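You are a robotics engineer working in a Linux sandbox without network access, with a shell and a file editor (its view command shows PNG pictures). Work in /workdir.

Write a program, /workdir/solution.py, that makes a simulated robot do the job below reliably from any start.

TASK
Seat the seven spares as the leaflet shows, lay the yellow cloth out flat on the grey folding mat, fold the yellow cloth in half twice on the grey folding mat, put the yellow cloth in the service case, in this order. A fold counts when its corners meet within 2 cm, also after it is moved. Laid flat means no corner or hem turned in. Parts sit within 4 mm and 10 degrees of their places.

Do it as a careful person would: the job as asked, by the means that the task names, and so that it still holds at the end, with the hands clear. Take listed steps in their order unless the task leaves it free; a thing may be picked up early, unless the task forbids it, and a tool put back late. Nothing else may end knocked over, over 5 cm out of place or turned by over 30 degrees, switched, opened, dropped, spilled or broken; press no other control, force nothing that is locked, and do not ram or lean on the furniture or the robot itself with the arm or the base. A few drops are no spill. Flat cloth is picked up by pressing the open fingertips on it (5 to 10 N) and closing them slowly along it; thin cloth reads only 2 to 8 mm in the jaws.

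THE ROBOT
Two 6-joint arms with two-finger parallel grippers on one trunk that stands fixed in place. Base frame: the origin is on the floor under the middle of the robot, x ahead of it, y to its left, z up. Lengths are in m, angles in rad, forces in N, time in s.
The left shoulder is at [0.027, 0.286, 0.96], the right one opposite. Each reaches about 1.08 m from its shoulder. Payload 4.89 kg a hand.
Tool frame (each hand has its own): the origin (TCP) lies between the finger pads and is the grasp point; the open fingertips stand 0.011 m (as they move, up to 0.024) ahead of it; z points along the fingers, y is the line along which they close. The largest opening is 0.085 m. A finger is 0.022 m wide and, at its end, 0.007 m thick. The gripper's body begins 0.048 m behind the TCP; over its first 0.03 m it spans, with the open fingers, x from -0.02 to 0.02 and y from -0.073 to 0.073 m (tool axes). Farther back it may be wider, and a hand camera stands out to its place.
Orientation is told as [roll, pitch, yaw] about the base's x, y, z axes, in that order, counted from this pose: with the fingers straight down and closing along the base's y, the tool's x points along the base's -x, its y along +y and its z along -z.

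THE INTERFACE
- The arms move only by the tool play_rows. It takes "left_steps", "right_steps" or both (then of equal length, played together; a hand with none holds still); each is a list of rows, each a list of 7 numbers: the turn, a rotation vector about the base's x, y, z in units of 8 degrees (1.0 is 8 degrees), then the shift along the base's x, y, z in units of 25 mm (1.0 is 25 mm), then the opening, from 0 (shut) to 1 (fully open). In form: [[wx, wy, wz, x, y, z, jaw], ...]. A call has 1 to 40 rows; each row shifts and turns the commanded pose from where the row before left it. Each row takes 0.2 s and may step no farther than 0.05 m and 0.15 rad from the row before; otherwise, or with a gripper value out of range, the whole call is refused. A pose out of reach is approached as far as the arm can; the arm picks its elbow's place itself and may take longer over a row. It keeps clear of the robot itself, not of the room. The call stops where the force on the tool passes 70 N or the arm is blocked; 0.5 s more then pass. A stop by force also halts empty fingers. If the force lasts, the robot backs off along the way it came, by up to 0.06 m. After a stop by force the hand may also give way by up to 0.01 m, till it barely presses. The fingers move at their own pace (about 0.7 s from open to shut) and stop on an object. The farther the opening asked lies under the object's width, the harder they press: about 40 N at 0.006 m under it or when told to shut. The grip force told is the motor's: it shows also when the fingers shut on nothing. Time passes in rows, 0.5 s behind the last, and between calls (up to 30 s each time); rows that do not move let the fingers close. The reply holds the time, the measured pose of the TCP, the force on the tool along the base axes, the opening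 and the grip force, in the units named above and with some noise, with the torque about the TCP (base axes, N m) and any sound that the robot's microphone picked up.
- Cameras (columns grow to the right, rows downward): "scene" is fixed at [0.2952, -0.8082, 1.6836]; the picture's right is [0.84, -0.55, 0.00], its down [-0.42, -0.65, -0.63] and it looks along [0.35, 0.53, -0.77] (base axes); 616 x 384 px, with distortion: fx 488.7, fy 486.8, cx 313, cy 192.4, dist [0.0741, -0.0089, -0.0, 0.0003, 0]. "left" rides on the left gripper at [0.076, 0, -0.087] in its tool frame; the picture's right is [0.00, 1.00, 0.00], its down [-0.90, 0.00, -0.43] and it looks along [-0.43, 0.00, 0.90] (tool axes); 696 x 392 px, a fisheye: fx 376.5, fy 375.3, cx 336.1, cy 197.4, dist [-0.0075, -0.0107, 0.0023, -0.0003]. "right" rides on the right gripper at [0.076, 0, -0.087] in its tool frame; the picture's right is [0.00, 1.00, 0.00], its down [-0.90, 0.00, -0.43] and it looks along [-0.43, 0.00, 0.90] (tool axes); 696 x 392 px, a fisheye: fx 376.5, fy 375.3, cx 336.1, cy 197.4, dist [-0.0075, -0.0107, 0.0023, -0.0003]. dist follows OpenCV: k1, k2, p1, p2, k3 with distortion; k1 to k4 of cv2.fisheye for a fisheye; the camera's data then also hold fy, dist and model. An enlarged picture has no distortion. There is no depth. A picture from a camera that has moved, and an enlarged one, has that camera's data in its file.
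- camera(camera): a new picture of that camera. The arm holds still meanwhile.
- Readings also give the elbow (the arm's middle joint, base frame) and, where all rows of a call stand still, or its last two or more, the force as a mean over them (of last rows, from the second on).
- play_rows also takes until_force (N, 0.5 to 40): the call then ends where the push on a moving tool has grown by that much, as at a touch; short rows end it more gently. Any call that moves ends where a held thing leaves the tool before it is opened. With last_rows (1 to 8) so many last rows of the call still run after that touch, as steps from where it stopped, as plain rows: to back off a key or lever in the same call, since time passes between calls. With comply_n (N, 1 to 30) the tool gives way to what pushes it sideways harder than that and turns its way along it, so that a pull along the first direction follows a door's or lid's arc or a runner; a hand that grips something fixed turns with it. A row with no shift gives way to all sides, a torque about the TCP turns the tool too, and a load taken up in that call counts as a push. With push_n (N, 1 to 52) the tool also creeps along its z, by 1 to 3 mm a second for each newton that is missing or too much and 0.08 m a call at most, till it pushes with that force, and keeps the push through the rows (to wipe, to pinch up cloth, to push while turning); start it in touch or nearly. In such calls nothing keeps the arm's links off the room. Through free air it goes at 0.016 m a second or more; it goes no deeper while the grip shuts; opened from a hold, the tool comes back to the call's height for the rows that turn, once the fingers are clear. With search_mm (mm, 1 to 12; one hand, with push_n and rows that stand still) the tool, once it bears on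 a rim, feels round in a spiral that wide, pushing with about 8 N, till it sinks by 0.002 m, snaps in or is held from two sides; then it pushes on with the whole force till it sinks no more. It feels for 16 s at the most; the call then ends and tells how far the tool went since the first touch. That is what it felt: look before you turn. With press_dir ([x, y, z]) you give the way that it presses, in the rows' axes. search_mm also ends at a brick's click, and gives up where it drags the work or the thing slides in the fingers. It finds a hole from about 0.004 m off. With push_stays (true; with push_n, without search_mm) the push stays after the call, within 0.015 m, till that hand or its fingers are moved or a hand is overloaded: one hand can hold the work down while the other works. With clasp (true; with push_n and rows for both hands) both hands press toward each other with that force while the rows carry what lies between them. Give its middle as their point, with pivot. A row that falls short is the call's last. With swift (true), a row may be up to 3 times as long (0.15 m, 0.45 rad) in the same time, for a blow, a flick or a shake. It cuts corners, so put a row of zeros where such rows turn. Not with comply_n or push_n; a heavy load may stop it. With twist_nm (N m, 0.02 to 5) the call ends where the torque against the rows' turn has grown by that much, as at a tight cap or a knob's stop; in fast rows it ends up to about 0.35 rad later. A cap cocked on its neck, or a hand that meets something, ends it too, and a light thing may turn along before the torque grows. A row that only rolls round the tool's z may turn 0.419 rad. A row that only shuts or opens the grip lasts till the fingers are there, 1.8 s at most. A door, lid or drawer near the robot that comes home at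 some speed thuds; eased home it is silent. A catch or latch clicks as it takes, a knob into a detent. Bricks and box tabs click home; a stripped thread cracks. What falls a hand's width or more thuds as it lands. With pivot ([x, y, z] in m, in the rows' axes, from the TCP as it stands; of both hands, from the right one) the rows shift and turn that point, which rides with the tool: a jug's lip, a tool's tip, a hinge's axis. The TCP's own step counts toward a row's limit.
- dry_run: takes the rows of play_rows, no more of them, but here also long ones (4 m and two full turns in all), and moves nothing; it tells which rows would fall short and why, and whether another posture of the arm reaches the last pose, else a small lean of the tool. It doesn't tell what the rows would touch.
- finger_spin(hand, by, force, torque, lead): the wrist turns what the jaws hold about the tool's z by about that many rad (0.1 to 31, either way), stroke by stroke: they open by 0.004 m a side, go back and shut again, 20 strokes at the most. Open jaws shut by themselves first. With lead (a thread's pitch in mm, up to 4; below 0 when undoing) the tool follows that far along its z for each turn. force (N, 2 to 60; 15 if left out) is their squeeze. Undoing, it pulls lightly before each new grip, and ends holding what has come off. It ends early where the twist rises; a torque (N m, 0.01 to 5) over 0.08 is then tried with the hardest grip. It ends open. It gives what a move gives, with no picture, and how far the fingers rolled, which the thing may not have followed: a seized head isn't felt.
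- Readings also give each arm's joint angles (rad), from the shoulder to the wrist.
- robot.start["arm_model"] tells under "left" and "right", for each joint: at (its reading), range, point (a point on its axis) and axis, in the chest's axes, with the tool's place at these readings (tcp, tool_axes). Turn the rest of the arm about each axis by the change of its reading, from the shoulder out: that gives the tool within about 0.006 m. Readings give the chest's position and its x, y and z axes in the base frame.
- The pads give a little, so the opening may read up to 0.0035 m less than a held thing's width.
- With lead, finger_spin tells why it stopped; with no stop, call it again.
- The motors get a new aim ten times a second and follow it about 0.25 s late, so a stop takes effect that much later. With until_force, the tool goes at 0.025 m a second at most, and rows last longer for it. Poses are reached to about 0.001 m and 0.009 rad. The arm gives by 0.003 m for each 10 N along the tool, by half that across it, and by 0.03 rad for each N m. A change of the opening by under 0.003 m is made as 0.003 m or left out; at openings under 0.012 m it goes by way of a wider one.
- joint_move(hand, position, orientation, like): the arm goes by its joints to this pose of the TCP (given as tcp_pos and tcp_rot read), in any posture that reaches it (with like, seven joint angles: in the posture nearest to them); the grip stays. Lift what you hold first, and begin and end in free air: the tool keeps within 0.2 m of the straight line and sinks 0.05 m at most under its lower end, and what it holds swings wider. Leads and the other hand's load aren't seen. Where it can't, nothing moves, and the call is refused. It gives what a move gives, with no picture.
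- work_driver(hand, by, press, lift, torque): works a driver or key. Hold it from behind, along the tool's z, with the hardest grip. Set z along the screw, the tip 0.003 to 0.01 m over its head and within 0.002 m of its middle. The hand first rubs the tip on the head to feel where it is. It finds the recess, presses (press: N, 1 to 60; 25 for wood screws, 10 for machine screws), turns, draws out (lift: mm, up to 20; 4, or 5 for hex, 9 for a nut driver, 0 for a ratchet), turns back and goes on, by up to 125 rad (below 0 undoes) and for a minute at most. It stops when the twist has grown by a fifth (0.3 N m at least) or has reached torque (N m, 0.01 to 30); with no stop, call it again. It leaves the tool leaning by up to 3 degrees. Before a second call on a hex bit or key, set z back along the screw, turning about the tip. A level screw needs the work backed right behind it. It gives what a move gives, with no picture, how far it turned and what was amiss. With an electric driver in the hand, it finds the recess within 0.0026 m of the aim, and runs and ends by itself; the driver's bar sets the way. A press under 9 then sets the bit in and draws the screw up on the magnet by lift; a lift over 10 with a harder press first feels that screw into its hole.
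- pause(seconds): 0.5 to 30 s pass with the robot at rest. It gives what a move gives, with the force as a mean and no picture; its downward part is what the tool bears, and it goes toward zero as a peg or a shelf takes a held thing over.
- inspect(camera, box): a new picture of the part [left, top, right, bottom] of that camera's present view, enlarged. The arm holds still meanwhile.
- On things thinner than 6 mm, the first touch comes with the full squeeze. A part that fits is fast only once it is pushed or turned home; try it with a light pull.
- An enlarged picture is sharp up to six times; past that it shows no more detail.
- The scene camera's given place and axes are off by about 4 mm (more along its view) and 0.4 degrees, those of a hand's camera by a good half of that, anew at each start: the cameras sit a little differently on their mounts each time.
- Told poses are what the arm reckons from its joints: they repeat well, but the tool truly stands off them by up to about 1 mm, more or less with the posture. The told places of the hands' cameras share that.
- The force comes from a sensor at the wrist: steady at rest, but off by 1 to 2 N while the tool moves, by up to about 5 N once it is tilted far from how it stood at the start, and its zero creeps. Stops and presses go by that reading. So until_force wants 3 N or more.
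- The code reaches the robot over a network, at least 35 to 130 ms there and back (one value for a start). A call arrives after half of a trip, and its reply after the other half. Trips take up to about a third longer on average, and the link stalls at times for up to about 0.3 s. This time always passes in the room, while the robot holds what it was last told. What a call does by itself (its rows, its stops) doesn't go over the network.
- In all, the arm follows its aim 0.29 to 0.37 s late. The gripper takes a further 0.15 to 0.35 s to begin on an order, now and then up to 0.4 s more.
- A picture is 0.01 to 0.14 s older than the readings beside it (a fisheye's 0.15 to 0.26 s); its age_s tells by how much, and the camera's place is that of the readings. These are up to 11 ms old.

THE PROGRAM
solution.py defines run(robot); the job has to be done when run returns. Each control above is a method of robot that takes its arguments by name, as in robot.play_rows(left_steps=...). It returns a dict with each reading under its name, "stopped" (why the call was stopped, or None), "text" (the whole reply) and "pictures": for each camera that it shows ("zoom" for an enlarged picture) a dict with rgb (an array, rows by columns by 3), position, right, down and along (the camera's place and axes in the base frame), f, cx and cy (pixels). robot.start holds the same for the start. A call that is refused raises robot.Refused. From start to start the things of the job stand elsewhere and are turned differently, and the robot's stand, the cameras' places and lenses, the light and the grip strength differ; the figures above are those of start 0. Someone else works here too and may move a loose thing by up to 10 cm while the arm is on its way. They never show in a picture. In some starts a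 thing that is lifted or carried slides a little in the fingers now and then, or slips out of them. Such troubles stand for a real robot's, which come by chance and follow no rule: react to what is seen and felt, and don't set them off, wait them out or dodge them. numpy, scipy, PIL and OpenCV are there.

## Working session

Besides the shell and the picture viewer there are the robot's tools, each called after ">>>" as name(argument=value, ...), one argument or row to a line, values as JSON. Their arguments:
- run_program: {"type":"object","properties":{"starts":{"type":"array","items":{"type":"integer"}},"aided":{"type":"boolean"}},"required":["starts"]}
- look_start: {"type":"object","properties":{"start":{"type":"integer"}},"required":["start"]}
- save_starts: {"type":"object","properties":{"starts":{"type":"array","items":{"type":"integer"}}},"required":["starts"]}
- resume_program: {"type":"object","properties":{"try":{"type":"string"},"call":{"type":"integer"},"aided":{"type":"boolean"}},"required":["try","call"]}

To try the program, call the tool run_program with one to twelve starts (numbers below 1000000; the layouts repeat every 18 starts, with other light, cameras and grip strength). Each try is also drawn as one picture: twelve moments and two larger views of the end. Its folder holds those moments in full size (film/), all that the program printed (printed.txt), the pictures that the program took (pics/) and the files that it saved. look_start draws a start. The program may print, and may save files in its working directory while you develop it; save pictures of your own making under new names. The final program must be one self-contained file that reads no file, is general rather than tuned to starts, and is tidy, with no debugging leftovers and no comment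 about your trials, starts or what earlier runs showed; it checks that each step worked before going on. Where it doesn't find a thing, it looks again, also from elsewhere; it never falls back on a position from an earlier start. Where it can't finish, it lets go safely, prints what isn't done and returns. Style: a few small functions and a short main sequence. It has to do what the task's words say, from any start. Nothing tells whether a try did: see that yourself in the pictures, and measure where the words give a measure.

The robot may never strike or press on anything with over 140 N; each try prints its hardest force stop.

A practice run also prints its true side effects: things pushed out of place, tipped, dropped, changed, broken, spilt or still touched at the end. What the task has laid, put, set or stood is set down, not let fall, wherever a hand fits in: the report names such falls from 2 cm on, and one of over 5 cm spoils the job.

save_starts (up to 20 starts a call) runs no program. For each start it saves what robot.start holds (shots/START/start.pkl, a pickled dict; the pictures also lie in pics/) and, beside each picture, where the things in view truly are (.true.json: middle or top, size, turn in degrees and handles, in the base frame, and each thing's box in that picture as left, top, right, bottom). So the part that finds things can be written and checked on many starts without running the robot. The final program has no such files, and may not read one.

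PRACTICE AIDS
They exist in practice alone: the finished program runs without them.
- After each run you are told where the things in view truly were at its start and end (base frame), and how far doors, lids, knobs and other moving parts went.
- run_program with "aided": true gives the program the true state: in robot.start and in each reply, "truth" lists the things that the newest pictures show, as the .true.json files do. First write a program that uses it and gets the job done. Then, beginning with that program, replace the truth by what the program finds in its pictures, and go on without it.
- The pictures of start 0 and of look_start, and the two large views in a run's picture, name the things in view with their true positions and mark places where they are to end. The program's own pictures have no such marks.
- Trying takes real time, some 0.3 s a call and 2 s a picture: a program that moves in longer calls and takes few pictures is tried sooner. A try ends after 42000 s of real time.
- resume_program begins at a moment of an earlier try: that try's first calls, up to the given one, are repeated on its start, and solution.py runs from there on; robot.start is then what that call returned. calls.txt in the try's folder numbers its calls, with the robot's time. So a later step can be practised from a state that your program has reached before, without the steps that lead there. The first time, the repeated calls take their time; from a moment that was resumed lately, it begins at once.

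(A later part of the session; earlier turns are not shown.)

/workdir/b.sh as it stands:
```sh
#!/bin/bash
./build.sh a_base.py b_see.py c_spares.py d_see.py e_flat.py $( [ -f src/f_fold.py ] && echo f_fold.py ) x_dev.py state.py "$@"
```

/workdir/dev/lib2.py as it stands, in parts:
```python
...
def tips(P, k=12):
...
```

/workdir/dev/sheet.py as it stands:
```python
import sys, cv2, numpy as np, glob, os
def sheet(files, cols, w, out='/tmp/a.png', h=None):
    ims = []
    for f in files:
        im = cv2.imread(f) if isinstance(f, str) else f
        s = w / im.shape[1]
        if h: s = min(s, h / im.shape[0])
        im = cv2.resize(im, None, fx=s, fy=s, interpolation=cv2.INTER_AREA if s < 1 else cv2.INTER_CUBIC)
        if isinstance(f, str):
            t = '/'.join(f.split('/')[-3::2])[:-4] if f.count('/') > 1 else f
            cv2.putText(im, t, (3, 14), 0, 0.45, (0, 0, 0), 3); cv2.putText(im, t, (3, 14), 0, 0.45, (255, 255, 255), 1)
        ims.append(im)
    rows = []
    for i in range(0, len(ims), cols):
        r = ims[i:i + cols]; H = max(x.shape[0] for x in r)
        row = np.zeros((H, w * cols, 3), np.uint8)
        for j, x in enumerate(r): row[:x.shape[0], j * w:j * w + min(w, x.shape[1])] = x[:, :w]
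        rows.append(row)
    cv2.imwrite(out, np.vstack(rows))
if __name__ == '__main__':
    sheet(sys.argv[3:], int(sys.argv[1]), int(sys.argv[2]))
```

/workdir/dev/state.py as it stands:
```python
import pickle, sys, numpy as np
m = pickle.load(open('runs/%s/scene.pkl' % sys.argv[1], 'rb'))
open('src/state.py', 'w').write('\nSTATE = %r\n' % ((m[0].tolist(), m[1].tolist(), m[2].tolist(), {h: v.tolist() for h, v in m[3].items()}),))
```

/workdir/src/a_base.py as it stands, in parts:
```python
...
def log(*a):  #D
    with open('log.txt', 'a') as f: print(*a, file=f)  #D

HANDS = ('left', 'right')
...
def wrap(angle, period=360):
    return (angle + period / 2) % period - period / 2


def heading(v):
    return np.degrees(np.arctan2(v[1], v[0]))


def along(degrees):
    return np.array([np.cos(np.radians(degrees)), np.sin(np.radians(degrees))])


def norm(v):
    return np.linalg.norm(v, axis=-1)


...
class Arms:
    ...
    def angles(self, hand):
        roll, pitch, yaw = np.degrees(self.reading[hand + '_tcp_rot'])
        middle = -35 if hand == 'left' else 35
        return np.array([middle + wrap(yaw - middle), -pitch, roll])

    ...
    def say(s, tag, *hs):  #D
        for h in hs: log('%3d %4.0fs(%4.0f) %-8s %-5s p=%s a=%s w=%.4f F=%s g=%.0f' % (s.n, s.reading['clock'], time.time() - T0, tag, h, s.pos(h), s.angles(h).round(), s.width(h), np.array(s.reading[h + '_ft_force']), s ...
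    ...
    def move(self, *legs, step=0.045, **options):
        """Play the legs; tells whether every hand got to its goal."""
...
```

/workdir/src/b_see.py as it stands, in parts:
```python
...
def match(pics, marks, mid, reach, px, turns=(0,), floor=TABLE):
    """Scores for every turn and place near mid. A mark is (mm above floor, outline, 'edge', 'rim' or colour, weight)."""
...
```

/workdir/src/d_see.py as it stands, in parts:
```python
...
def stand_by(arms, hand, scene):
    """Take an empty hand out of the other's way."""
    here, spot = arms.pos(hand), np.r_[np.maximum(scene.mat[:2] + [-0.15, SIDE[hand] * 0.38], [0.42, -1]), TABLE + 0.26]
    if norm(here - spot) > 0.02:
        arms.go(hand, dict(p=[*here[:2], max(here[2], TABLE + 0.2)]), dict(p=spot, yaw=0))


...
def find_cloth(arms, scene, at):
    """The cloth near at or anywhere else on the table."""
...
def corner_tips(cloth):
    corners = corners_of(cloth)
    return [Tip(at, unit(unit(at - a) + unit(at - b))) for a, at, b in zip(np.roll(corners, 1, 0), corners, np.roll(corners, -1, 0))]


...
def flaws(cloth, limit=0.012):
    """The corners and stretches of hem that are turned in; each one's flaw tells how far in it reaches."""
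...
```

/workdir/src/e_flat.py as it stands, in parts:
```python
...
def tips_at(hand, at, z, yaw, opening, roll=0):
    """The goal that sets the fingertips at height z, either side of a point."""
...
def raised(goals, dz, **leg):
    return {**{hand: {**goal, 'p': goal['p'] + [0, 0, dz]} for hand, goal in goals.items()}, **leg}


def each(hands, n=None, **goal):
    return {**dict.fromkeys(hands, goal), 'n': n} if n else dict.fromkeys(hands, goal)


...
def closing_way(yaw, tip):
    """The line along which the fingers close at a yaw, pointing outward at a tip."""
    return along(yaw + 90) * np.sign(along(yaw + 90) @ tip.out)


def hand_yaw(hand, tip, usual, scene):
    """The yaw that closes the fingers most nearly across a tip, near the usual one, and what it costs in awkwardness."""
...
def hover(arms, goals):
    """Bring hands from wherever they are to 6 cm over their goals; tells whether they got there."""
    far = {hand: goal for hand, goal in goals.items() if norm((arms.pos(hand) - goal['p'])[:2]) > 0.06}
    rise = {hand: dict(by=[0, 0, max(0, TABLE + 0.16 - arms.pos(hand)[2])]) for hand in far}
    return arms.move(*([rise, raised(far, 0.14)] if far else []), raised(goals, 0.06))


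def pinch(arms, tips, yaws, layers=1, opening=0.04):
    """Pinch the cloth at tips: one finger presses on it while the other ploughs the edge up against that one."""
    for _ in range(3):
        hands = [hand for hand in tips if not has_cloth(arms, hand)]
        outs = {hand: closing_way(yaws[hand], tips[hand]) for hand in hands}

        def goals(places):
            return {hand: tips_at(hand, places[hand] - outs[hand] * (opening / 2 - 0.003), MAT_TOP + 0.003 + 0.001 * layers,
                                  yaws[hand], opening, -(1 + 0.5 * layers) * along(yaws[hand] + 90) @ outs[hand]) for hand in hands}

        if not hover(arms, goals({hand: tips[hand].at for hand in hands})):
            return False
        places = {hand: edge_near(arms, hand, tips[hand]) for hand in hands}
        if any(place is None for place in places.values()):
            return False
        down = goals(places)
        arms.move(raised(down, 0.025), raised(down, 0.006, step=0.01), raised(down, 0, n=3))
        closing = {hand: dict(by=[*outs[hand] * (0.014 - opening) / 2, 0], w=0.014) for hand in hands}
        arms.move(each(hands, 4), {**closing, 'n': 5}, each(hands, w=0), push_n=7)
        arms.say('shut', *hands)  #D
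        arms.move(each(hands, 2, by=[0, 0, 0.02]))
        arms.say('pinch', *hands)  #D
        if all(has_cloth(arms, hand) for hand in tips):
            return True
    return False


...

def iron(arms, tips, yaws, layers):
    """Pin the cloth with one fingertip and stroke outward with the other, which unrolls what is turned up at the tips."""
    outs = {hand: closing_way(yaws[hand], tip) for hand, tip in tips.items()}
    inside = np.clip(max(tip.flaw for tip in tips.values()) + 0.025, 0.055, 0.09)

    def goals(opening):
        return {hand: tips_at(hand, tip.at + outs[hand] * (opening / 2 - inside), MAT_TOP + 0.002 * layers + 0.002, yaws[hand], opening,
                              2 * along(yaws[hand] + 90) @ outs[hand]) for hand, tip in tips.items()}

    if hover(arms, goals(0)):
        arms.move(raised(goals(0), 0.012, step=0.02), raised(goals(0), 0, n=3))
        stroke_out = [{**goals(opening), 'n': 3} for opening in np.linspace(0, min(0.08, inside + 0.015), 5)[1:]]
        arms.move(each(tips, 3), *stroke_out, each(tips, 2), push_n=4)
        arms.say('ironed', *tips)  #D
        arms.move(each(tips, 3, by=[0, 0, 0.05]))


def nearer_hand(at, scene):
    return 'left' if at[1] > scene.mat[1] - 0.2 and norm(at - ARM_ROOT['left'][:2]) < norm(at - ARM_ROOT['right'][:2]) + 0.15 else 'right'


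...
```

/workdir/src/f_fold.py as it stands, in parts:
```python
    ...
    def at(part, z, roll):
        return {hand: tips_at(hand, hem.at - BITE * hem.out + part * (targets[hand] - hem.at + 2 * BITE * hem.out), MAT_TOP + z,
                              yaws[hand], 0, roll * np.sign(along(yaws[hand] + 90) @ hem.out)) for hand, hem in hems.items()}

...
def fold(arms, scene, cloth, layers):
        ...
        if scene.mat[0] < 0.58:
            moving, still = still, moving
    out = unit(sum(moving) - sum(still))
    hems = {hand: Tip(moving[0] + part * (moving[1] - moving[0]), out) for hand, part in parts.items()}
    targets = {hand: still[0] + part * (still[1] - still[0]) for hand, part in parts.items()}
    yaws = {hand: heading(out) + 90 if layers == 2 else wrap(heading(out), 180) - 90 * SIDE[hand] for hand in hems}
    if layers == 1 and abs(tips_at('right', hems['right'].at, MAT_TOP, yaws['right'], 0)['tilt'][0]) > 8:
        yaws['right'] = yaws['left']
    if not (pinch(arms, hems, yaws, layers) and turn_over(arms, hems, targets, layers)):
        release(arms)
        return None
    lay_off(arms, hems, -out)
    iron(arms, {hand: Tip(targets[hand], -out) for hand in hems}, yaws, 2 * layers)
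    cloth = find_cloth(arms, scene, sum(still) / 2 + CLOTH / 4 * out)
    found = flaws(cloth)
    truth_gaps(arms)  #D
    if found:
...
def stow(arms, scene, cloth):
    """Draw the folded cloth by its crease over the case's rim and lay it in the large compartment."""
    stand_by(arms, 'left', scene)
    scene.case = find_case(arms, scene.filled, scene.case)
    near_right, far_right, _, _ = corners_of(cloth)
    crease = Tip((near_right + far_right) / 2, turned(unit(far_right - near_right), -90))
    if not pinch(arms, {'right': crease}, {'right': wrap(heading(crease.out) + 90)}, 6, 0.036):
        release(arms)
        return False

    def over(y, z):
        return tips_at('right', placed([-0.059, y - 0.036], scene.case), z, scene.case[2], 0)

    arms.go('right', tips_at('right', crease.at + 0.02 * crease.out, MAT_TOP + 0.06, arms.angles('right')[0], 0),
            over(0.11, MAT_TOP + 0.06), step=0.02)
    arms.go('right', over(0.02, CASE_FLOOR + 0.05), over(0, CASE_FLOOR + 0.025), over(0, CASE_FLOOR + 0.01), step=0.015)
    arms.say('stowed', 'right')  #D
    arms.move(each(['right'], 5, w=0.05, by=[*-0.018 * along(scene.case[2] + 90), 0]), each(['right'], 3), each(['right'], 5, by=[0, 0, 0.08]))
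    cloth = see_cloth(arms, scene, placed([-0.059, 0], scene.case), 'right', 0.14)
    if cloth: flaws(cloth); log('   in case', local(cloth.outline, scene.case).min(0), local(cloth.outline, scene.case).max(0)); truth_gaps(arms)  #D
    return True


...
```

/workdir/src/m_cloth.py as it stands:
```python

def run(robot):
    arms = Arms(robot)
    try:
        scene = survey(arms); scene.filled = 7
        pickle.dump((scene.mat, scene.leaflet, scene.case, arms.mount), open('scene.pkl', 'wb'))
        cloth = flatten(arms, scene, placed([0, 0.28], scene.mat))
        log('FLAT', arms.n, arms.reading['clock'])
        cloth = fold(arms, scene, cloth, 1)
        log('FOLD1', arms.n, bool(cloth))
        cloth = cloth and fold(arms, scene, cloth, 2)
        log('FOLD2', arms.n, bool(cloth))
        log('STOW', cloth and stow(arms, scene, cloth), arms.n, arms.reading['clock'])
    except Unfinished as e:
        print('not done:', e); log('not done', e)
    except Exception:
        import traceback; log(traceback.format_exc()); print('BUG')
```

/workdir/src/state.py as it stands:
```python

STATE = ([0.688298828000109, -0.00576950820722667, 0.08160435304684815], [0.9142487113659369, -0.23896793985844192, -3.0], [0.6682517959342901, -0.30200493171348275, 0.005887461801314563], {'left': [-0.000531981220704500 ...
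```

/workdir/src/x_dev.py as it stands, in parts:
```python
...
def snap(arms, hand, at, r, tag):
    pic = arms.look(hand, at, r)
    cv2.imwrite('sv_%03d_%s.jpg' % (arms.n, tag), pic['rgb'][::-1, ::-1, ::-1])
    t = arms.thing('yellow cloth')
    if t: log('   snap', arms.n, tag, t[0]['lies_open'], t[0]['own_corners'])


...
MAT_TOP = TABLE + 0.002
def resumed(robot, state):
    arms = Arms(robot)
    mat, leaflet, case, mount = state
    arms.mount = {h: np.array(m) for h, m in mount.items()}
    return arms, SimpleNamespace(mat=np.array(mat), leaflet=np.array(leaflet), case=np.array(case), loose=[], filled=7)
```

```bash
cd /workdir; cat > dev/zs.py <<'EOF'
import sys, re, ast, numpy as np
for s in sys.argv[2:]:
    print('==', s); ev = ''
    for l in open('runs/%s_start%s/log.txt' % (sys.argv[1], s)):
        m = re.match(r'   cloth (\d+) (\w+) area (\S+) (\S+) (.*)', l)
        if m:
            if float(m[3]) > 0.88 and m[5] != 'None':
                C = np.array(ast.literal_eval(m[5])); mid = C.mean(0)
                names = [('n', 'f')[int(c[0] > mid[0])] + ('r', 'l')[int(c[1] > mid[1])] for c in C]
                print('  ', ev, m[1], m[4], ' '.join('%s%3d' % (n, round((c[2] - 0.743) * 1000)) for n, c in zip(names, C)), ' sides', (np.linalg.norm(C - np.roll(C, 1, 0), axis=1) * 1000).round().astype(int)); ev = ''
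            else: ev += '(%s)' % m[3][1:]
        elif ' laid     left' in l: ev += 'L'
        elif ' trailed' in l: ev += 'T'
        elif ' ironed' in l: ev += 'i'
        elif ' slid' in l: ev += 's'
        elif 'held thing left' in l and 'STOPPED' in l: ev += '!'
        elif l.startswith('FLAT'): break
EOF
python3 dev/zs.py 040 0 1 2 3 5 8 9 13 14 17
```

```text
== 0
   (.21)T(.36)(.42)T(.40)L 98 0.87 fl  6 nl  0 nr -1 fr  1  sides [216 255 269 268]
    124 0.88 fl 10 nl  0 nr -2 fr  0  sides [221 251 258 266]
    150 0.89 fl 12 nl  0 nr -1 fr  0  sides [225 250 259 266]
   s(.88)ii!iiii 186 0.9 fl  0 nl  0 nr  0 fr  0  sides [245 242 270 269]
   s 193 0.9 fl  0 nl  0 nr  0 fr  0  sides [240 243 269 270]
   ii 206 0.9 fl  0 nl  0 nr  0 fr  0  sides [238 241 268 267]
   s 213 0.89 fl  0 nl  0 nr  0 fr  1  sides [239 245 259 271]
   iii!i 234 0.89 fl  0 nl  0 nr  0 fr  1  sides [240 241 265 272]
   L 253 0.99 nl  0 fl 12 fr 18 nr  0  sides [270 268 251 266]
   s 260 0.98 nl  0 fl 12 fr 15 nr  0  sides [270 264 252 268]
   iiii 281 0.98 nl  0 fl 10 fr  7 nr  0  sides [271 269 266 273]
== 1
   (.20)T(.32)(.34)T(.39)(.45)T(.50)L 120 0.87 nr  0 nl 19 fl 16 fr  1  sides [229 269 242 205]
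   L 139 0.96 fr 21 fl  0 nl  0 nr  0  sides [266 246 265 272]
   s 146 0.95 fr 21 fl  0 nl  0 nr  0  sides [266 246 263 271]
   iiiiiii 179 0.91 fr  8 fl  0 nl  0 nr  0  sides [265 251 255 272]
   L 198 0.97 nr  0 nl 10 fl 17 fr 19  sides [260 273 249 225]
   iiii 219 0.99 nr  0 nl  7 fl 10 fr  5  sides [273 276 271 258]
== 2
   (.29)T(.38)(.40)T(.42)L(.77)L 117 0.92 nl 15 nr 18 fr  8 fl  1  sides [253 257 264 202]
   s 124 0.91 nl 15 nr 17 fr  6 fl  3  sides [244 255 264 205]
   iiiiii 153 0.97 nl  5 nr 13 fr  3 fl 13  sides [271 267 271 262]
== 3
   (.18)T(.33)(.36)T(.45)L 98 0.98 fl  0 nl  2 nr  0 fr  8  sides [256 270 273 266]
   iiii 119 0.98 fl  0 nl  2 nr  0 fr  0  sides [256 270 273 266]
   L 138 0.97 nl  0 fl 10 fr  9 nr  8  sides [262 261 253 264]
   s 145 0.95 nl  0 fl  7 fr  8 nr  7  sides [262 252 250 265]
   iiii!i 170 1.0 nl  0 fl  0 fr  8 nr  8  sides [270 261 260 271]
== 5
   (.27)T(.54)L(.87)L 98 0.99 nr  4 fr 11 fl  0 nl  7  sides [267 253 249 263]
   iiii 119 0.99 nr  4 fr 17 fl  0 nl  0  sides [270 268 263 267]
== 8
   (.20)T(.35)(.36)T(.35)!L(.24)T(.33)(.37)T(.50)L 149 0.89 nr  0 nl  0 fl  0 fr 13  sides [249 273 256 219]
   L 168 0.97 fr 21 fl  9 nl  0 nr  0  sides [259 228 249 267]
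   s 175 0.95 fr 21 fl  9 nl  0 nr  0  sides [258 232 245 260]
   iiii 196 0.97 fr 15 fl  9 nl  0 nr  0  sides [251 242 250 258]
   s 203 0.9 fr 13 fl 10 nl  0 nr  0  sides [238 235 234 264]
   iiiiii(.77)!L 257 0.99 nr  0 nl  0 fl  5 fr  5  sides [253 271 272 246]
   iiii 278 0.99 nr  0 nl  0 fl  6 fr 16  sides [263 272 272 258]
== 9
   (.24)T(.36)L(.80)L(.84)L(.71)T(.62)(.63)L(.85)L 177 1.0 fl  0 fr 12 nr  9 nl  0  sides [275 260 253 267]
   iiii 198 1.0 fl  0 fr 13 nr  8 nl  0  sides [275 267 262 271]
== 13
   (.27)T(.45)(.47)T(.38)(.41)T(.52)(.53)L 127 0.99 nl  1 nr 12 fr  2 fl 13  sides [259 264 260 257]
   s 134 0.96 nl  1 nr 12 fr  2 fl 13  sides [249 255 261 254]
   iiiiii! 163 0.96 nl  1 nr 12 fr  1 fl  8  sides [261 265 267 263]
== 14
   (.19)!(.19)T(.19)(.22)T(.34)(.34)T(.34)L(.31)T(.56)(.57)L(.68)(.68)L(.69)T(.48)L(.86)L 278 1.0 nr  0 fr  5 fl  2 nl  0  sides [264 267 266 275]
   s 285 0.97 nr  0 fr  6 fl  4 nl  0  sides [258 257 261 274]
   iiii 306 0.98 nr  0 fr  0 fl  0 nl  0  sides [260 267 266 264]
   s 313 0.92 nr  0 fr  0 fl  0 nl  4  sides [261 263 262 250]
   ii!ii 334 0.93 nr  0 fr  0 fl  0 nl  4  sides [259 261 263 255]
   ii!ii 355 0.93 nr  0 fr  0 fl  0 nl  4  sides [259 261 261 257]
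   L 374 0.97 fr 15 nr  7 nl  0 fl  8  sides [249 260 264 264]
   iiii 395 0.98 fr  9 nr  8 nl  0 fl  0  sides [263 270 271 270]
== 17
   (.21)T(.41)L(.32)T(.38)(.41)T(.60)L 129 0.88 nr  1 fr  0 fl 21 nl 10  sides [274 236 231 251]
   L 148 0.98 fr  3 nr  8 nl  0 fl  1  sides [262 266 270 267]
   iiii 169 0.98 fr  0 nr  8 nl  0 fl  0  sides [265 271 274 273]
```

```bash
cd /workdir; ls runs/040_start9/pics | tail -30 | tr '\n' ' '; python3 dev/sheet.py 4 450 $(ls runs/040_start9/pics/*zoom*.png | tail -8) $(ls runs/040_start0/pics/*zoom*.png | tail -4) $(ls runs/040_start3/pics/*zoom*.png | tail -2) $(ls runs/040_start2/pics/*zoom*.png | tail -7 | head -2)
```

```text
189_zoom.json 189_zoom.png 193_zoom.json 193_zoom.png 195_zoom.json 195_zoom.png 211_zoom.json 211_zoom.png 234_zoom.json 234_zoom.png 238_zoom.json 238_zoom.png 240_zoom.json 240_zoom.png 255_zoom.json 255_zoom.png 263_zoom.json 263_zoom.png 266_zoom.json 266_zoom.png 281_zoom.json 281_zoom.png 288_zoom.json 288_zoom.png 292_zoom.json 292_zoom.png 295_zoom.json 295_zoom.png 305_zoom.json 305_zoom.png 
```

View /tmp/a.png

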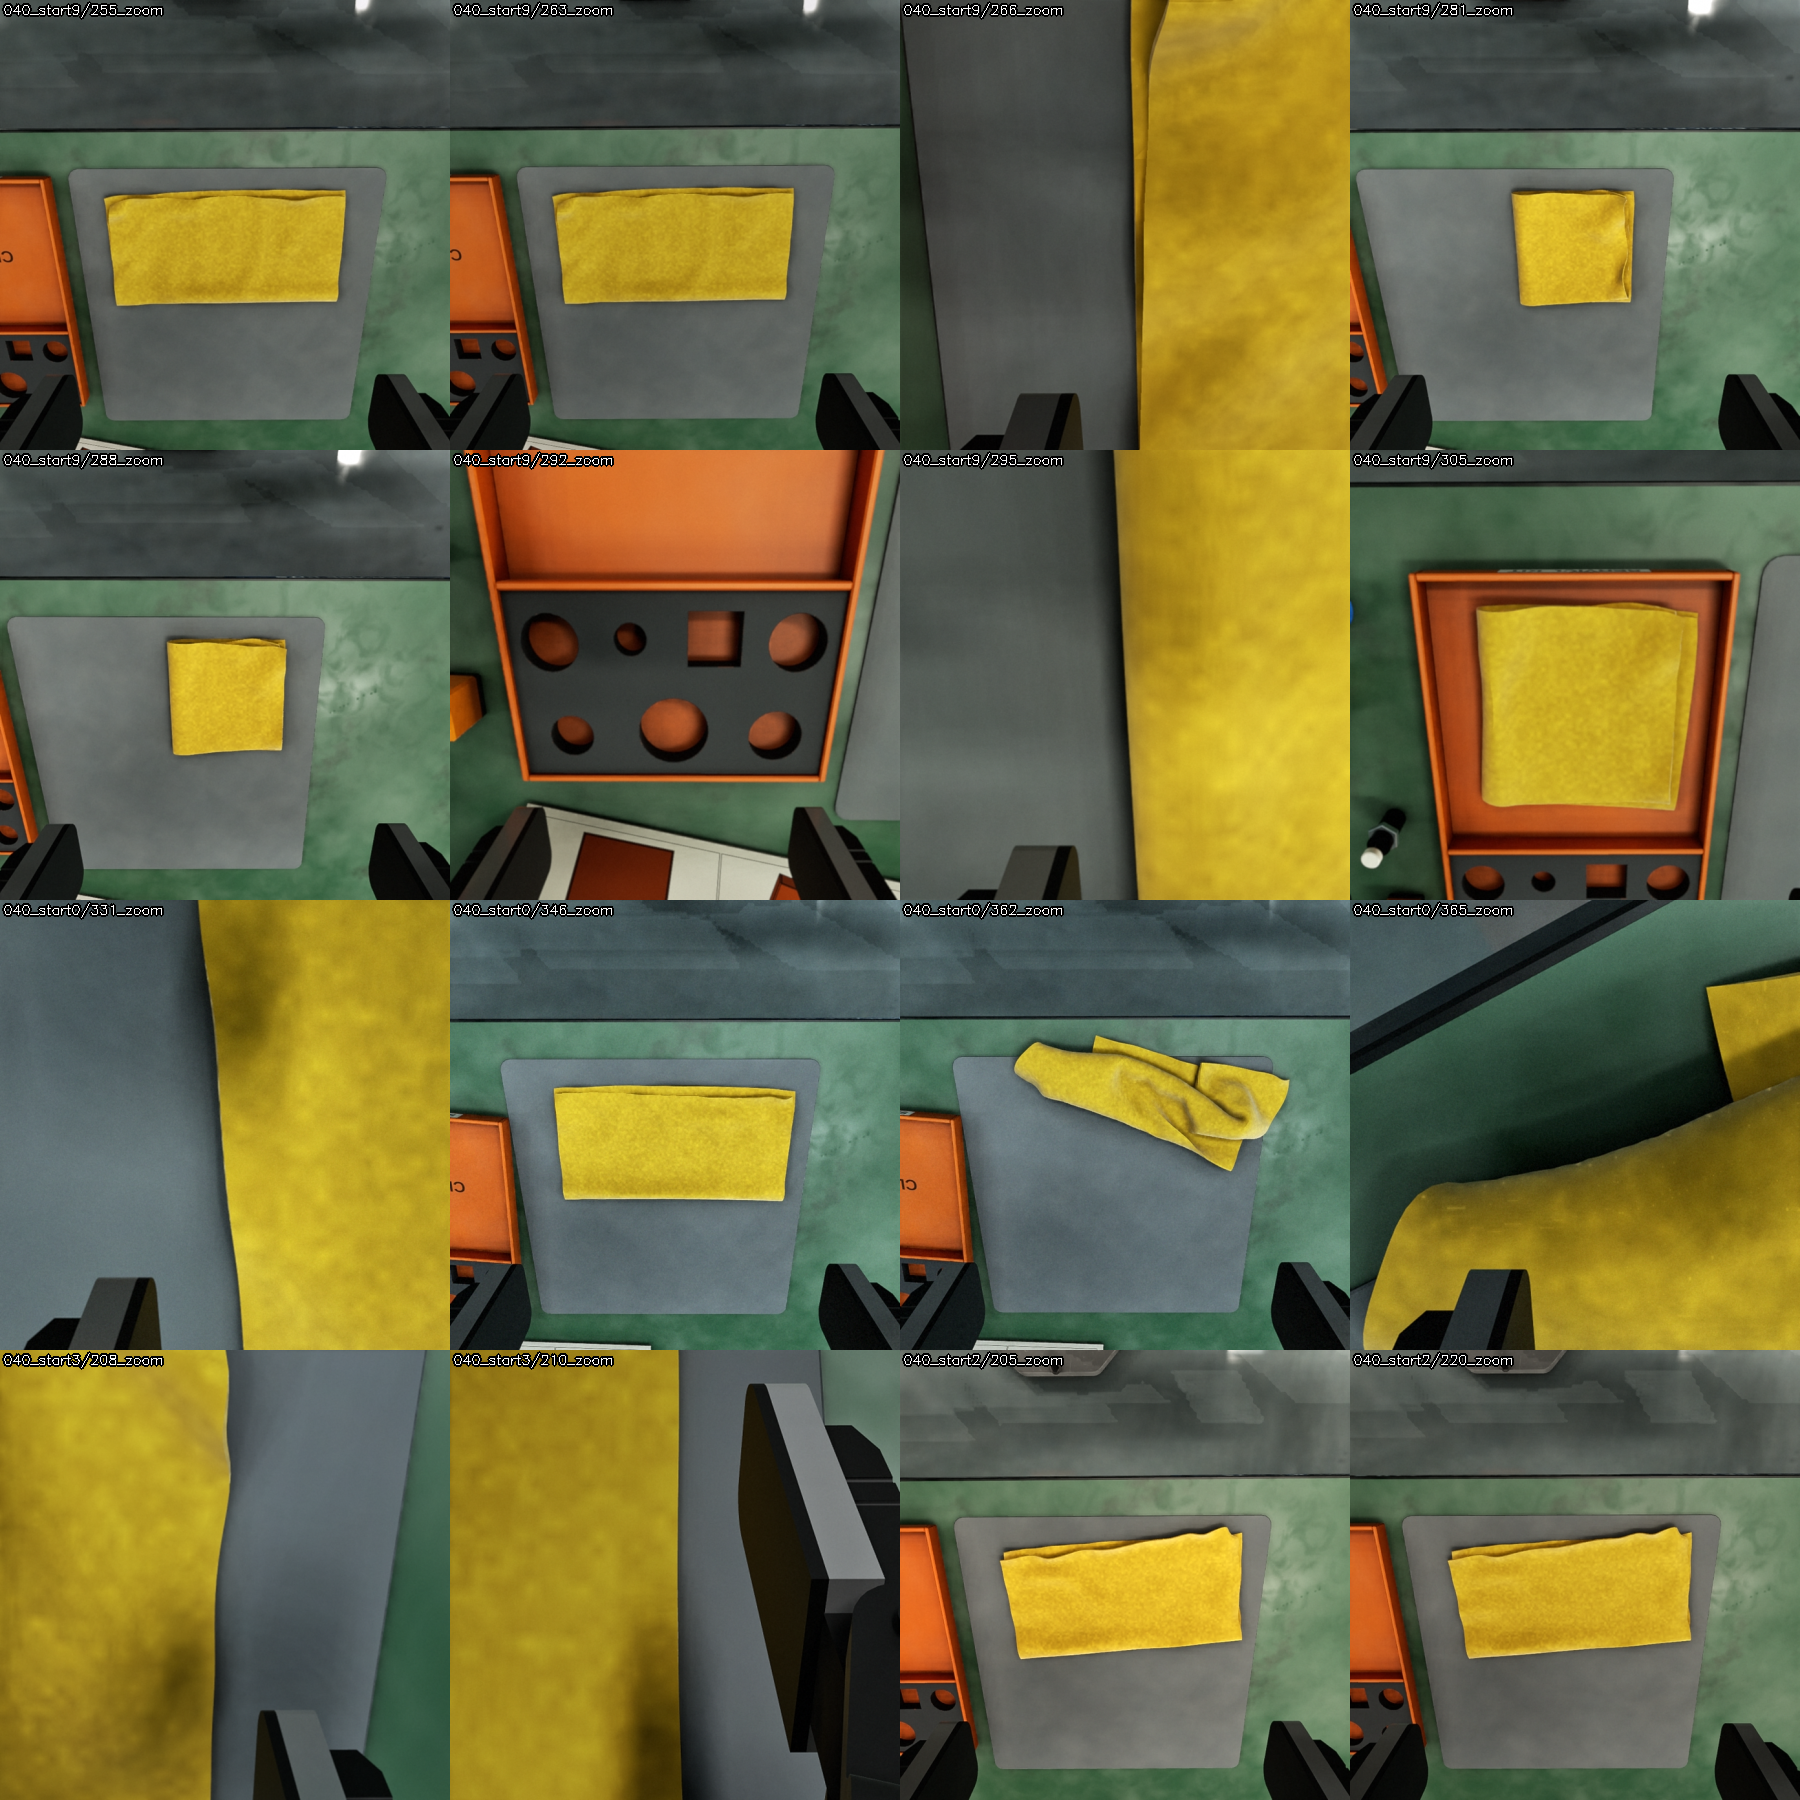

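```bash
cd /workdir; ls runs/03[2-6]_start0/sv_*.jpg | tr '\n' ' '; python3 dev/sheet.py 5 340 runs/03[3-6]_start0/sv_*.jpg; grep -hE "snap|top |side " runs/03[3-6]_start0/log.txt | cut -c1-170
```

```text
runs/032_start0/sv_005_left.jpg runs/032_start0/sv_015_gripleft.jpg runs/032_start0/sv_017_gripright.jpg runs/032_start0/sv_019_grip_s.jpg runs/032_start0/sv_021_mid_s.jpg runs/032_start0/sv_023_over_s.jpg runs/032_start0/sv_025_overleft.jpg runs/032_start0/sv_027_overright.jpg runs/032_start0/sv_029_rel_s.jpg runs/032_start0/sv_033_fold1.jpg runs/032_start0/sv_034_fold1_s.jpg runs/033_start0/sv_005_left.jpg runs/033_start0/sv_020_iron.jpg runs/033_start0/sv_026_corner.jpg runs/033_start0/sv_029_left.jpg runs/033_start0/sv_038_grip2.jpg runs/033_start0/sv_041_over2.jpg runs/033_start0/sv_047_fold2.jpg runs/033_start0/sv_049_fold2_s.jpg runs/033_start0/sv_052_left.jpg runs/033_start0/sv_061_grip4.jpg runs/033_start0/sv_063_hang_s.jpg runs/033_start0/sv_065_laid_s.jpg runs/033_start0/sv_071_end.jpg runs/034_start0/sv_005_left.jpg runs/034_start0/sv_023_iron.jpg runs/034_start0/sv_031_corner.jpg runs/034_start0/sv_034_left.jpg runs/034_start0/sv_042_grip2.jpg runs/034_start0/sv_045_over2.jpg runs/034_start0/sv_048_rel2_s.jpg runs/034_start0/sv_056_fold2.jpg runs/034_start0/sv_057_fold2_s.jpg runs/034_start0/sv_060_left.jpg runs/034_start0/sv_069_grip4.jpg runs/034_start0/sv_071_hang_s.jpg runs/034_start0/sv_074_laid_s.jpg runs/034_start0/sv_080_end.jpg runs/035_start0/sv_005_left.jpg runs/035_start0/sv_016_overl.jpg runs/035_start0/sv_018_overr.jpg runs/035_start0/sv_021_openl.jpg runs/035_start0/sv_023_openr.jpg runs/035_start0/sv_026_outl.jpg runs/035_start0/sv_028_outr.jpg runs/035_start0/sv_035_ironl.jpg runs/035_start0/sv_037_ironr.jpg runs/035_start0/sv_041_iron.jpg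 runs/035_start0/sv_049_corner.jpg runs/036_start0/sv_005_left.jpg runs/036_start0/sv_027_left.jpg runs/036_start0/sv_035_grip2.jpg runs/036_start0/sv_038_over2.jpg runs/036_start0/sv_041_rel2.jpg runs/036_start0/sv_047_iron2.jpg runs/036_start0/sv_050_left.jpg runs/036_start0/sv_059_grip4.jpg runs/036_start0/sv_062_hang_s.jpg runs/036_start0/sv_064_laid_s.jpg runs/036_start0/sv_070_end.jpg    top 20 iron 0.53 [[0.545, 0.177, 0.743], [0.517, 0.166, 0.751], [0.496, -0.088, 0.741], [0.529, -0.1, 0.743]] sides [0.277 0.031 0.255 0.035] diag [0.269 0.266]
   top 26 corner 0.53 [[0.545, 0.177, 0.743], [0.517, 0.166, 0.751], [0.496, -0.088, 0.741], [0.529, -0.1, 0.743]] sides [0.277 0.031 0.255 0.035] diag [0.269 0.266]
   snap 38 grip2 0.5 [[0.546, 0.147, 0.758], [0.534, 0.166, 0.757], [0.496, -0.088, 0.741], [0.529, -0.1, 0.743]]
   snap 41 over2 0.33 [[0.499, 0.061, 0.743], [0.517, -0.057, 0.789], [0.496, -0.089, 0.741], [0.529, -0.1, 0.743]]
   top 47 fold2 0.33 [[0.5, 0.052, 0.744], [0.514, -0.088, 0.753], [0.496, -0.089, 0.741], [0.529, -0.1, 0.743]] sides [0.155 0.141 0.022 0.035] diag [0.141 0.022]
   side 49 fold2 [[[0.5, 0.052, 0.744], [0.514, -0.088, 0.753], [0.496, -0.089, 0.741], [0.529, -0.1, 0.743]]]
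   snap 61 grip4 0.28 [[0.5, 0.05, 0.745], [0.529, -0.075, 0.794], [0.517, -0.076, 0.788], [0.537, -0.071, 0.763]]
   side 63 hang [[[0.5, 0.057, 0.742], [0.533, -0.021, 0.909], [0.522, -0.022, 0.904], [0.542, -0.029, 0.88]]]
   side 65 laid [[[0.499, -0.199, 0.767], [0.571, -0.322, 0.796], [0.56, -0.341, 0.79], [0.577, -0.334, 0.764]]]
   snap 71 end 0.33 [[0.499, -0.199, 0.767], [0.56, -0.369, 0.753], [0.55, -0.375, 0.745], [0.576, -0.366, 0.745]]
   top 23 iron 0.42 [[0.544, 0.176, 0.743], [0.594, 0.161, 0.746], [0.53, -0.099, 0.754], [0.53, -0.099, 0.744]] sides [0.275 0.052 0.268 0.01 ] diag [0.276 0.268]
   top 31 corner 0.42 [[0.544, 0.176, 0.743], [0.594, 0.165, 0.746], [0.534, -0.099, 0.753], [0.53, -0.099, 0.744]] sides [0.275 0.051 0.271 0.01 ] diag [0.275 0.272]
   snap 42 grip2 0.38 [[0.544, 0.176, 0.743], [0.594, 0.165, 0.746], [0.548, -0.089, 0.797], [0.551, -0.088, 0.774]]
   snap 45 over2 0.21 [[0.544, 0.176, 0.743], [0.595, 0.167, 0.746], [0.625, 0.132, 0.749], [0.586, 0.137, 0.79]]
   side 48 rel2 [[[0.544, 0.176, 0.743], [0.595, 0.168, 0.746], [0.631, 0.216, 0.747], [0.579, 0.195, 0.839]]]
   top 56 fold2 0.19 [[0.544, 0.176, 0.743], [0.596, 0.17, 0.746], [0.633, 0.206, 0.741], [0.59, 0.143, 0.784]] sides [0.07  0.052 0.052 0.088] diag [0.094 0.047]
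   side 57 fold2 [[[0.544, 0.176, 0.743], [0.596, 0.17, 0.746], [0.633, 0.206, 0.741], [0.59, 0.143, 0.784]]]
   snap 69 grip4 0.18 [[0.544, 0.176, 0.743], [0.599, 0.17, 0.746], [0.642, 0.214, 0.741], [0.596, 0.136, 0.782]]
   side 71 hang [[[0.543, 0.154, 0.757], [0.602, 0.162, 0.743], [0.674, 0.185, 0.832], [0.645, 0.113, 0.845]]]
   side 74 laid [[[0.57, -0.33, 0.745], [0.611, -0.294, 0.746], [0.646, -0.236, 0.754], [0.627, -0.319, 0.783]]]
   snap 80 end 0.2 [[0.571, -0.328, 0.745], [0.614, -0.294, 0.746], [0.645, -0.232, 0.751], [0.642, -0.324, 0.768]]
   snap 16 overl 0.51 [[0.546, 0.176, 0.746], [0.595, 0.153, 0.777], [0.566, -0.094, 0.784], [0.53, -0.099, 0.743]]
   snap 18 overr 0.51 [[0.546, 0.176, 0.746], [0.595, 0.153, 0.777], [0.566, -0.094, 0.784], [0.53, -0.099, 0.743]]
   snap 21 openl 0.52 [[0.546, 0.176, 0.746], [0.583, 0.163, 0.777], [0.56, -0.095, 0.784], [0.53, -0.099, 0.743]]
   snap 23 openr 0.52 [[0.546, 0.176, 0.746], [0.583, 0.163, 0.777], [0.56, -0.095, 0.784], [0.53, -0.099, 0.743]]
   snap 26 outl 0.52 [[0.546, 0.176, 0.743], [0.558, 0.166, 0.76], [0.528, -0.094, 0.744], [0.53, -0.099, 0.743]]
   snap 28 outr 0.52 [[0.546, 0.176, 0.743], [0.558, 0.166, 0.76], [0.528, -0.094, 0.744], [0.53, -0.099, 0.743]]
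   snap 35 ironl 0.52 [[0.546, 0.176, 0.743], [0.552, 0.167, 0.755], [0.529, -0.096, 0.744], [0.53, -0.099, 0.743]]
   snap 37 ironr 0.52 [[0.546, 0.176, 0.743], [0.552, 0.167, 0.755], [0.529, -0.096, 0.744], [0.53, -0.099, 0.743]]
   top 41 iron 0.52 [[0.546, 0.176, 0.743], [0.552, 0.167, 0.755], [0.529, -0.096, 0.744], [0.53, -0.099, 0.743]] sides [0.275 0.016 0.264 0.003] diag [0.273 0.267]
   top 49 corner 0.51 [[0.546, 0.176, 0.743], [0.547, 0.171, 0.754], [0.529, -0.096, 0.744], [0.53, -0.099, 0.743]] sides [0.275 0.012 0.268 0.003] diag [0.273 0.271]
   snap 35 grip2 0.47 [[0.544, 0.176, 0.743], [0.546, 0.168, 0.753], [0.544, -0.096, 0.758], [0.548, -0.093, 0.759]]
   snap 38 over2 0.26 [[0.544, 0.176, 0.743], [0.546, 0.168, 0.753], [0.553, 0.124, 0.776], [0.558, 0.125, 0.781]]
   snap 41 rel2 0.27 [[0.544, 0.176, 0.743], [0.547, 0.168, 0.756], [0.549, 0.163, 0.764], [0.547, 0.153, 0.752]]
   snap 47 iron2 0.26 [[0.544, 0.176, 0.743], [0.543, 0.172, 0.745], [0.548, 0.181, 0.752], [0.54, 0.176, 0.75]]
   snap 59 grip4 0.25 [[0.546, 0.172, 0.745], [0.565, 0.162, 0.769], [0.568, 0.15, 0.795], [0.575, 0.149, 0.806]]
   side 62 hang [[[0.524, 0.174, 0.753], [0.605, 0.159, 0.891], [0.61, 0.148, 0.918], [0.619, 0.145, 0.927]]]
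   side 64 laid [[[0.523, -0.284, 0.752], [0.569, -0.251, 0.769], [0.576, -0.261, 0.796], [0.581, -0.261, 0.806]]]
   snap 70 end 0.28 [[0.523, -0.284, 0.752], [0.54, -0.261, 0.747], [0.532, -0.246, 0.754], [0.529, -0.247, 0.756]]
```

View /tmp/a.png

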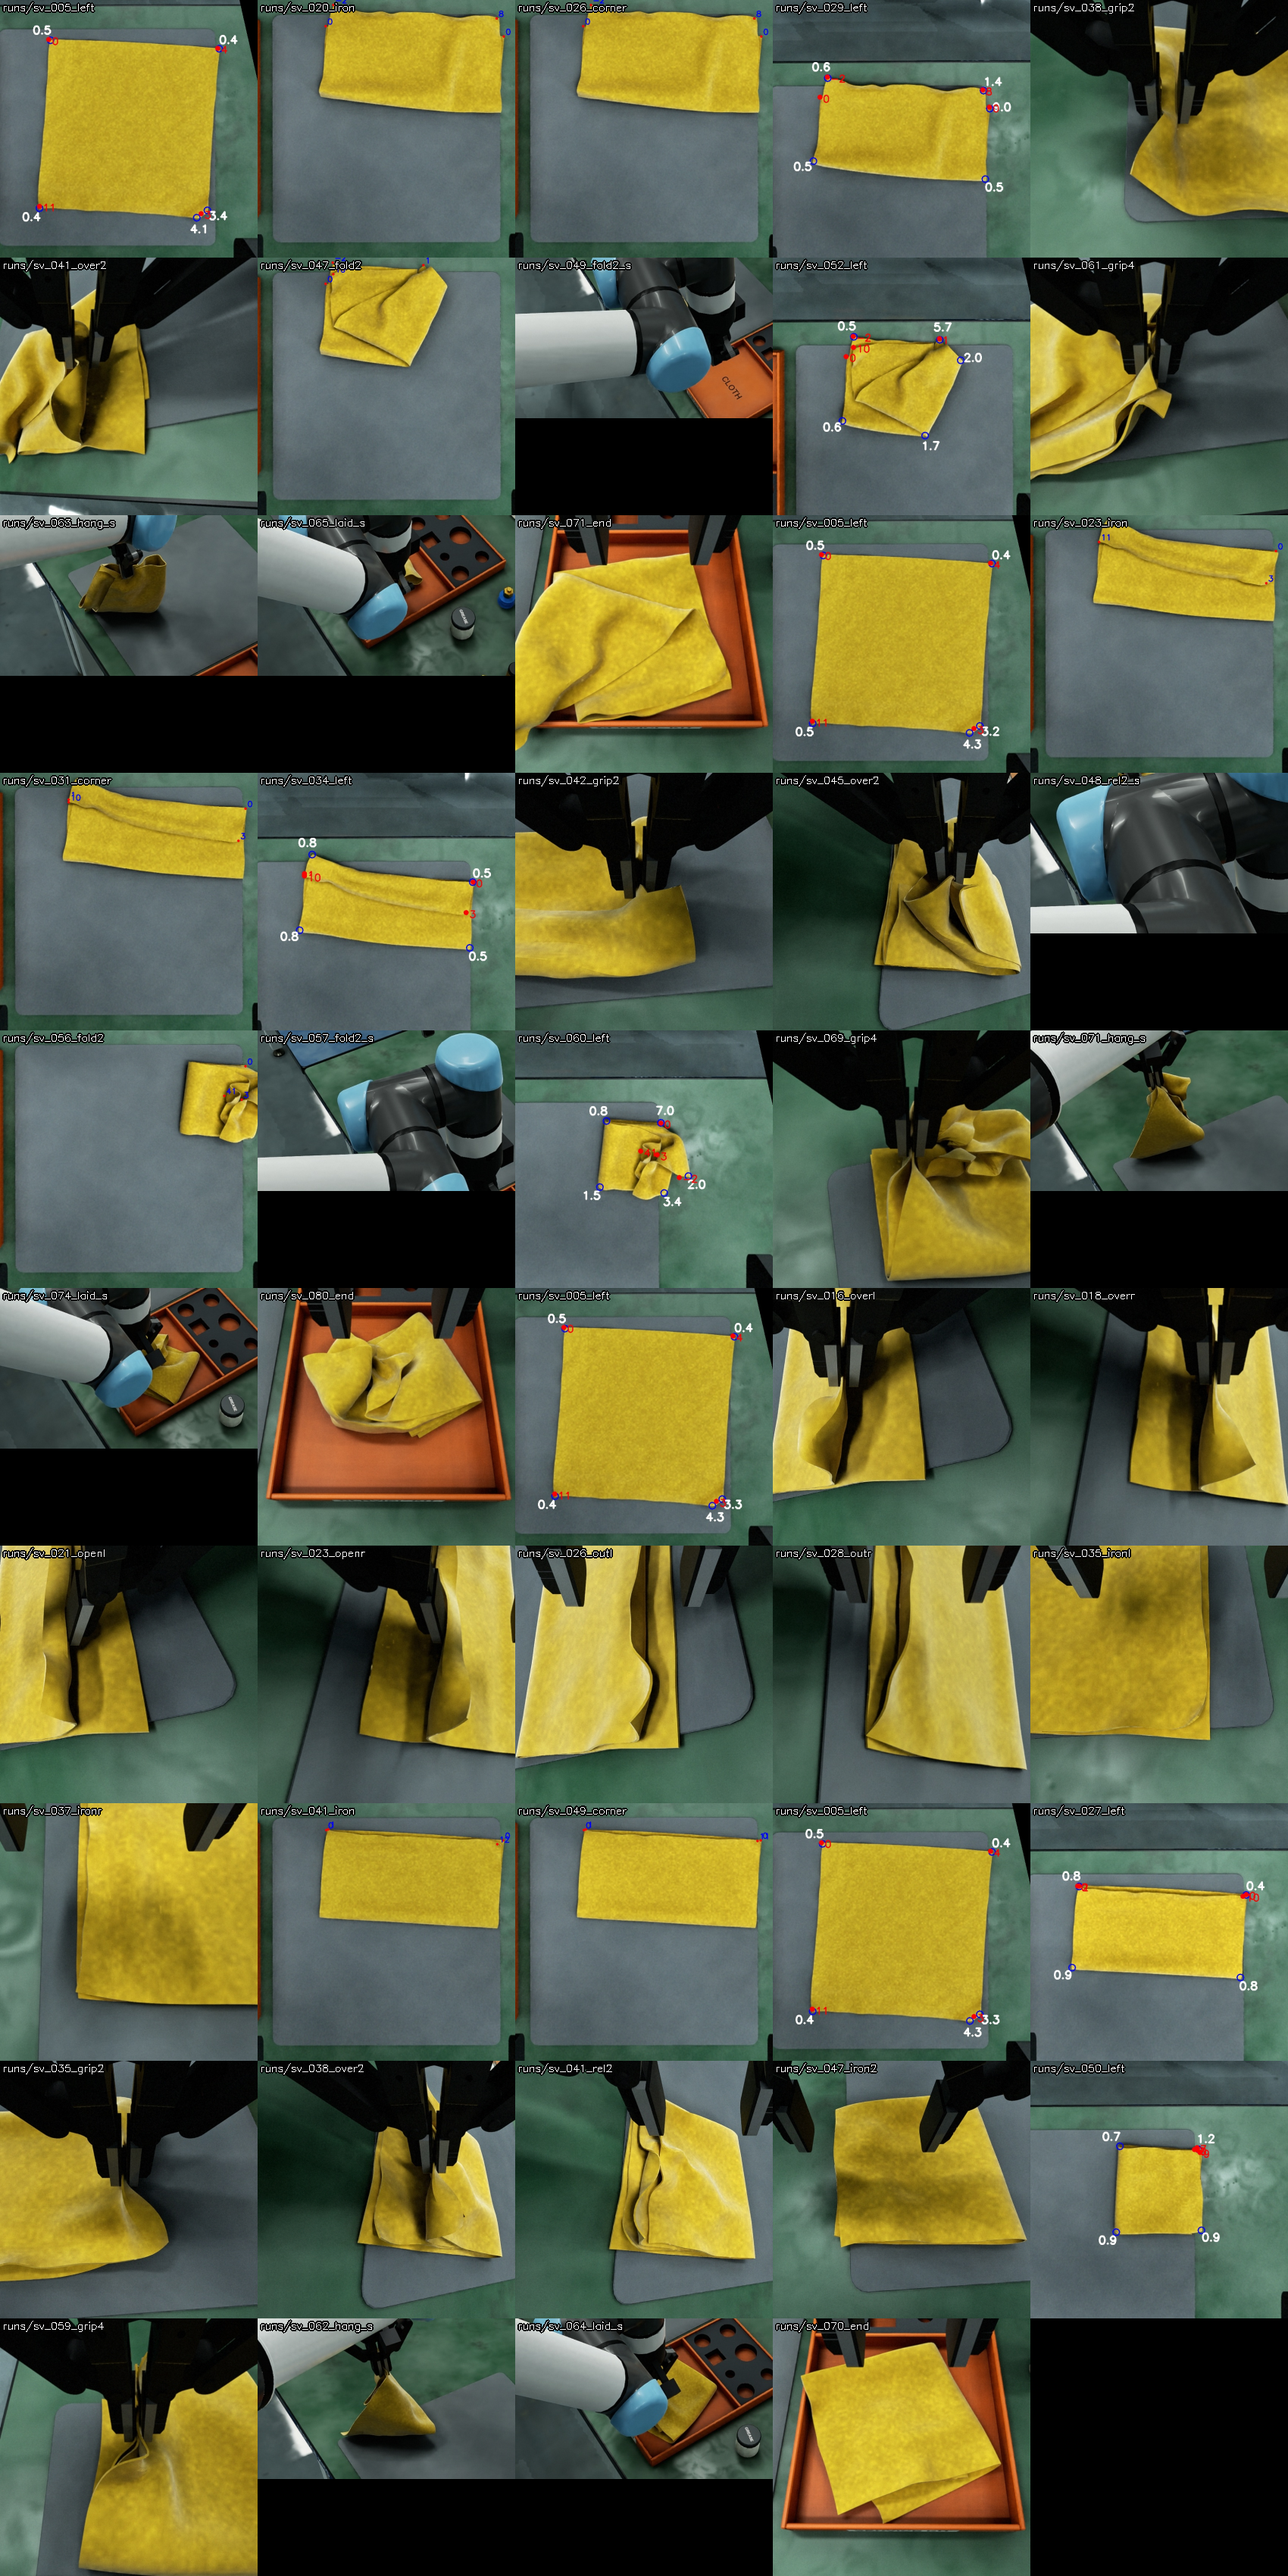

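```bash
cd /workdir; sed -n 96,100p runs/040_start5/calls.txt | cut -c1-150; python3 dev/state.py 040_start5; python3 - <<'EOF'
p='src/e_flat.py'; s=open(p).read()
a=s.index('def iron(arms'); b=s.index('def nearer_hand')
s=s[:a]+'''def iron(arms, tips, yaws, layers, force=6):
    """Pin the cloth with one fingertip, skim outward with the other and press it down on what is turned up at the tips."""
    outs = {hand: closing_way(yaws[hand], tip) for hand, tip in tips.items()}
    inside = np.clip(max(tip.flaw for tip in tips.values()) + 0.04, 0.06, 0.09)

    def goals(opening, skim):
        roll = np.degrees(skim / (opening + 0.007))
        return {hand: tips_at(hand, tip.at + outs[hand] * (opening / 2 - inside), MAT_TOP + 0.001 * layers + skim / 2, yaws[hand], opening,
                              roll * along(yaws[hand] + 90) @ outs[hand]) for hand, tip in tips.items()}

    if hover(arms, goals(0.016, 0.004)):
        arms.move(raised(goals(0.016, 0.004), 0.014, step=0.02), raised(goals(0.016, 0.004), 0.001, n=3))
        stroke_out = [{**goals(opening, 0.004), 'n': 3} for opening in np.linspace(0.016, inside - 0.012, 5)[1:]]
        arms.move(each(tips, 3), *stroke_out, each(tips, 2), {**goals(inside - 0.012, 0), 'n': 4}, each(tips, 3), push_n=force)
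        arms.say('ironed', *tips)  #D
        arms.move(each(tips, 3, by=[0, 0, 0.05]))


'''+s[b:]
s=s.replace("def pinch(arms, tips, yaws, layers=1, opening=0.04):","def pinch(arms, tips, yaws, layers=1, opening=0.04, roll=1.5):")
s=s.replace("-(1 + 0.5 * layers) * along(yaws[hand] + 90) @ outs[hand])","-roll * along(yaws[hand] + 90) @ outs[hand])")
open(p,'w').write(s)
p='src/f_fold.py'; s=open(p).read()
s=s.replace("pinch(arms, hems, yaws, layers) and","pinch(arms, hems, yaws, layers, roll=2.5 * layers - 1) and")
s=s.replace("{'right': wrap(heading(crease.out) + 90)}, 6, 0.036)","{'right': wrap(heading(crease.out) + 90)}, 4, 0.036, 6)")
open(p,'w').write(s)
open('src/m_z1.py','w').write('''

def run(robot):
    arms, scene = resumed(robot, STATE)
    cloth = find_cloth(arms, scene, scene.mat)
    found = flaws(cloth)
    for tip in corner_tips(cloth):
        tip = min(found + [tip._replace(at=tip.at + 0.0001)], key=lambda t: norm(t.at - tip.at) - t.flaw)
        hand = 'left' if tip.at[1] > scene.mat[1] - 0.05 else 'right'
        yaw, cost = hand_yaw(hand, tip, arms.angles(hand)[0], scene)
        stand_by(arms, HANDS[hand == 'left'], scene)
        hover(arms, {hand: tips_at(hand, tip.at - 0.02 * tip.out, MAT_TOP - 0.025, yaw, 0.06)})
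        snap(arms, hand, np.r_[tip.at - 0.02 * tip.out, 0.75], 0.04, 'before')
        for force in 6, 20:
            iron(arms, {hand: tip}, {hand: yaw}, 1, force)
            snap(arms, hand, np.r_[tip.at - 0.02 * tip.out, 0.75], 0.04, 'after%d' % force)
    cloth = find_cloth(arms, scene, scene.mat)
    flaws(cloth)
''')
EOF
./b.sh m_z1.py
```

```text
96 178.0 s play_rows
97 179.1 s pause
98 179.1 s inspect
99 183.4 s play_rows
100 186.1 s play_rows
1405 solution.py
```

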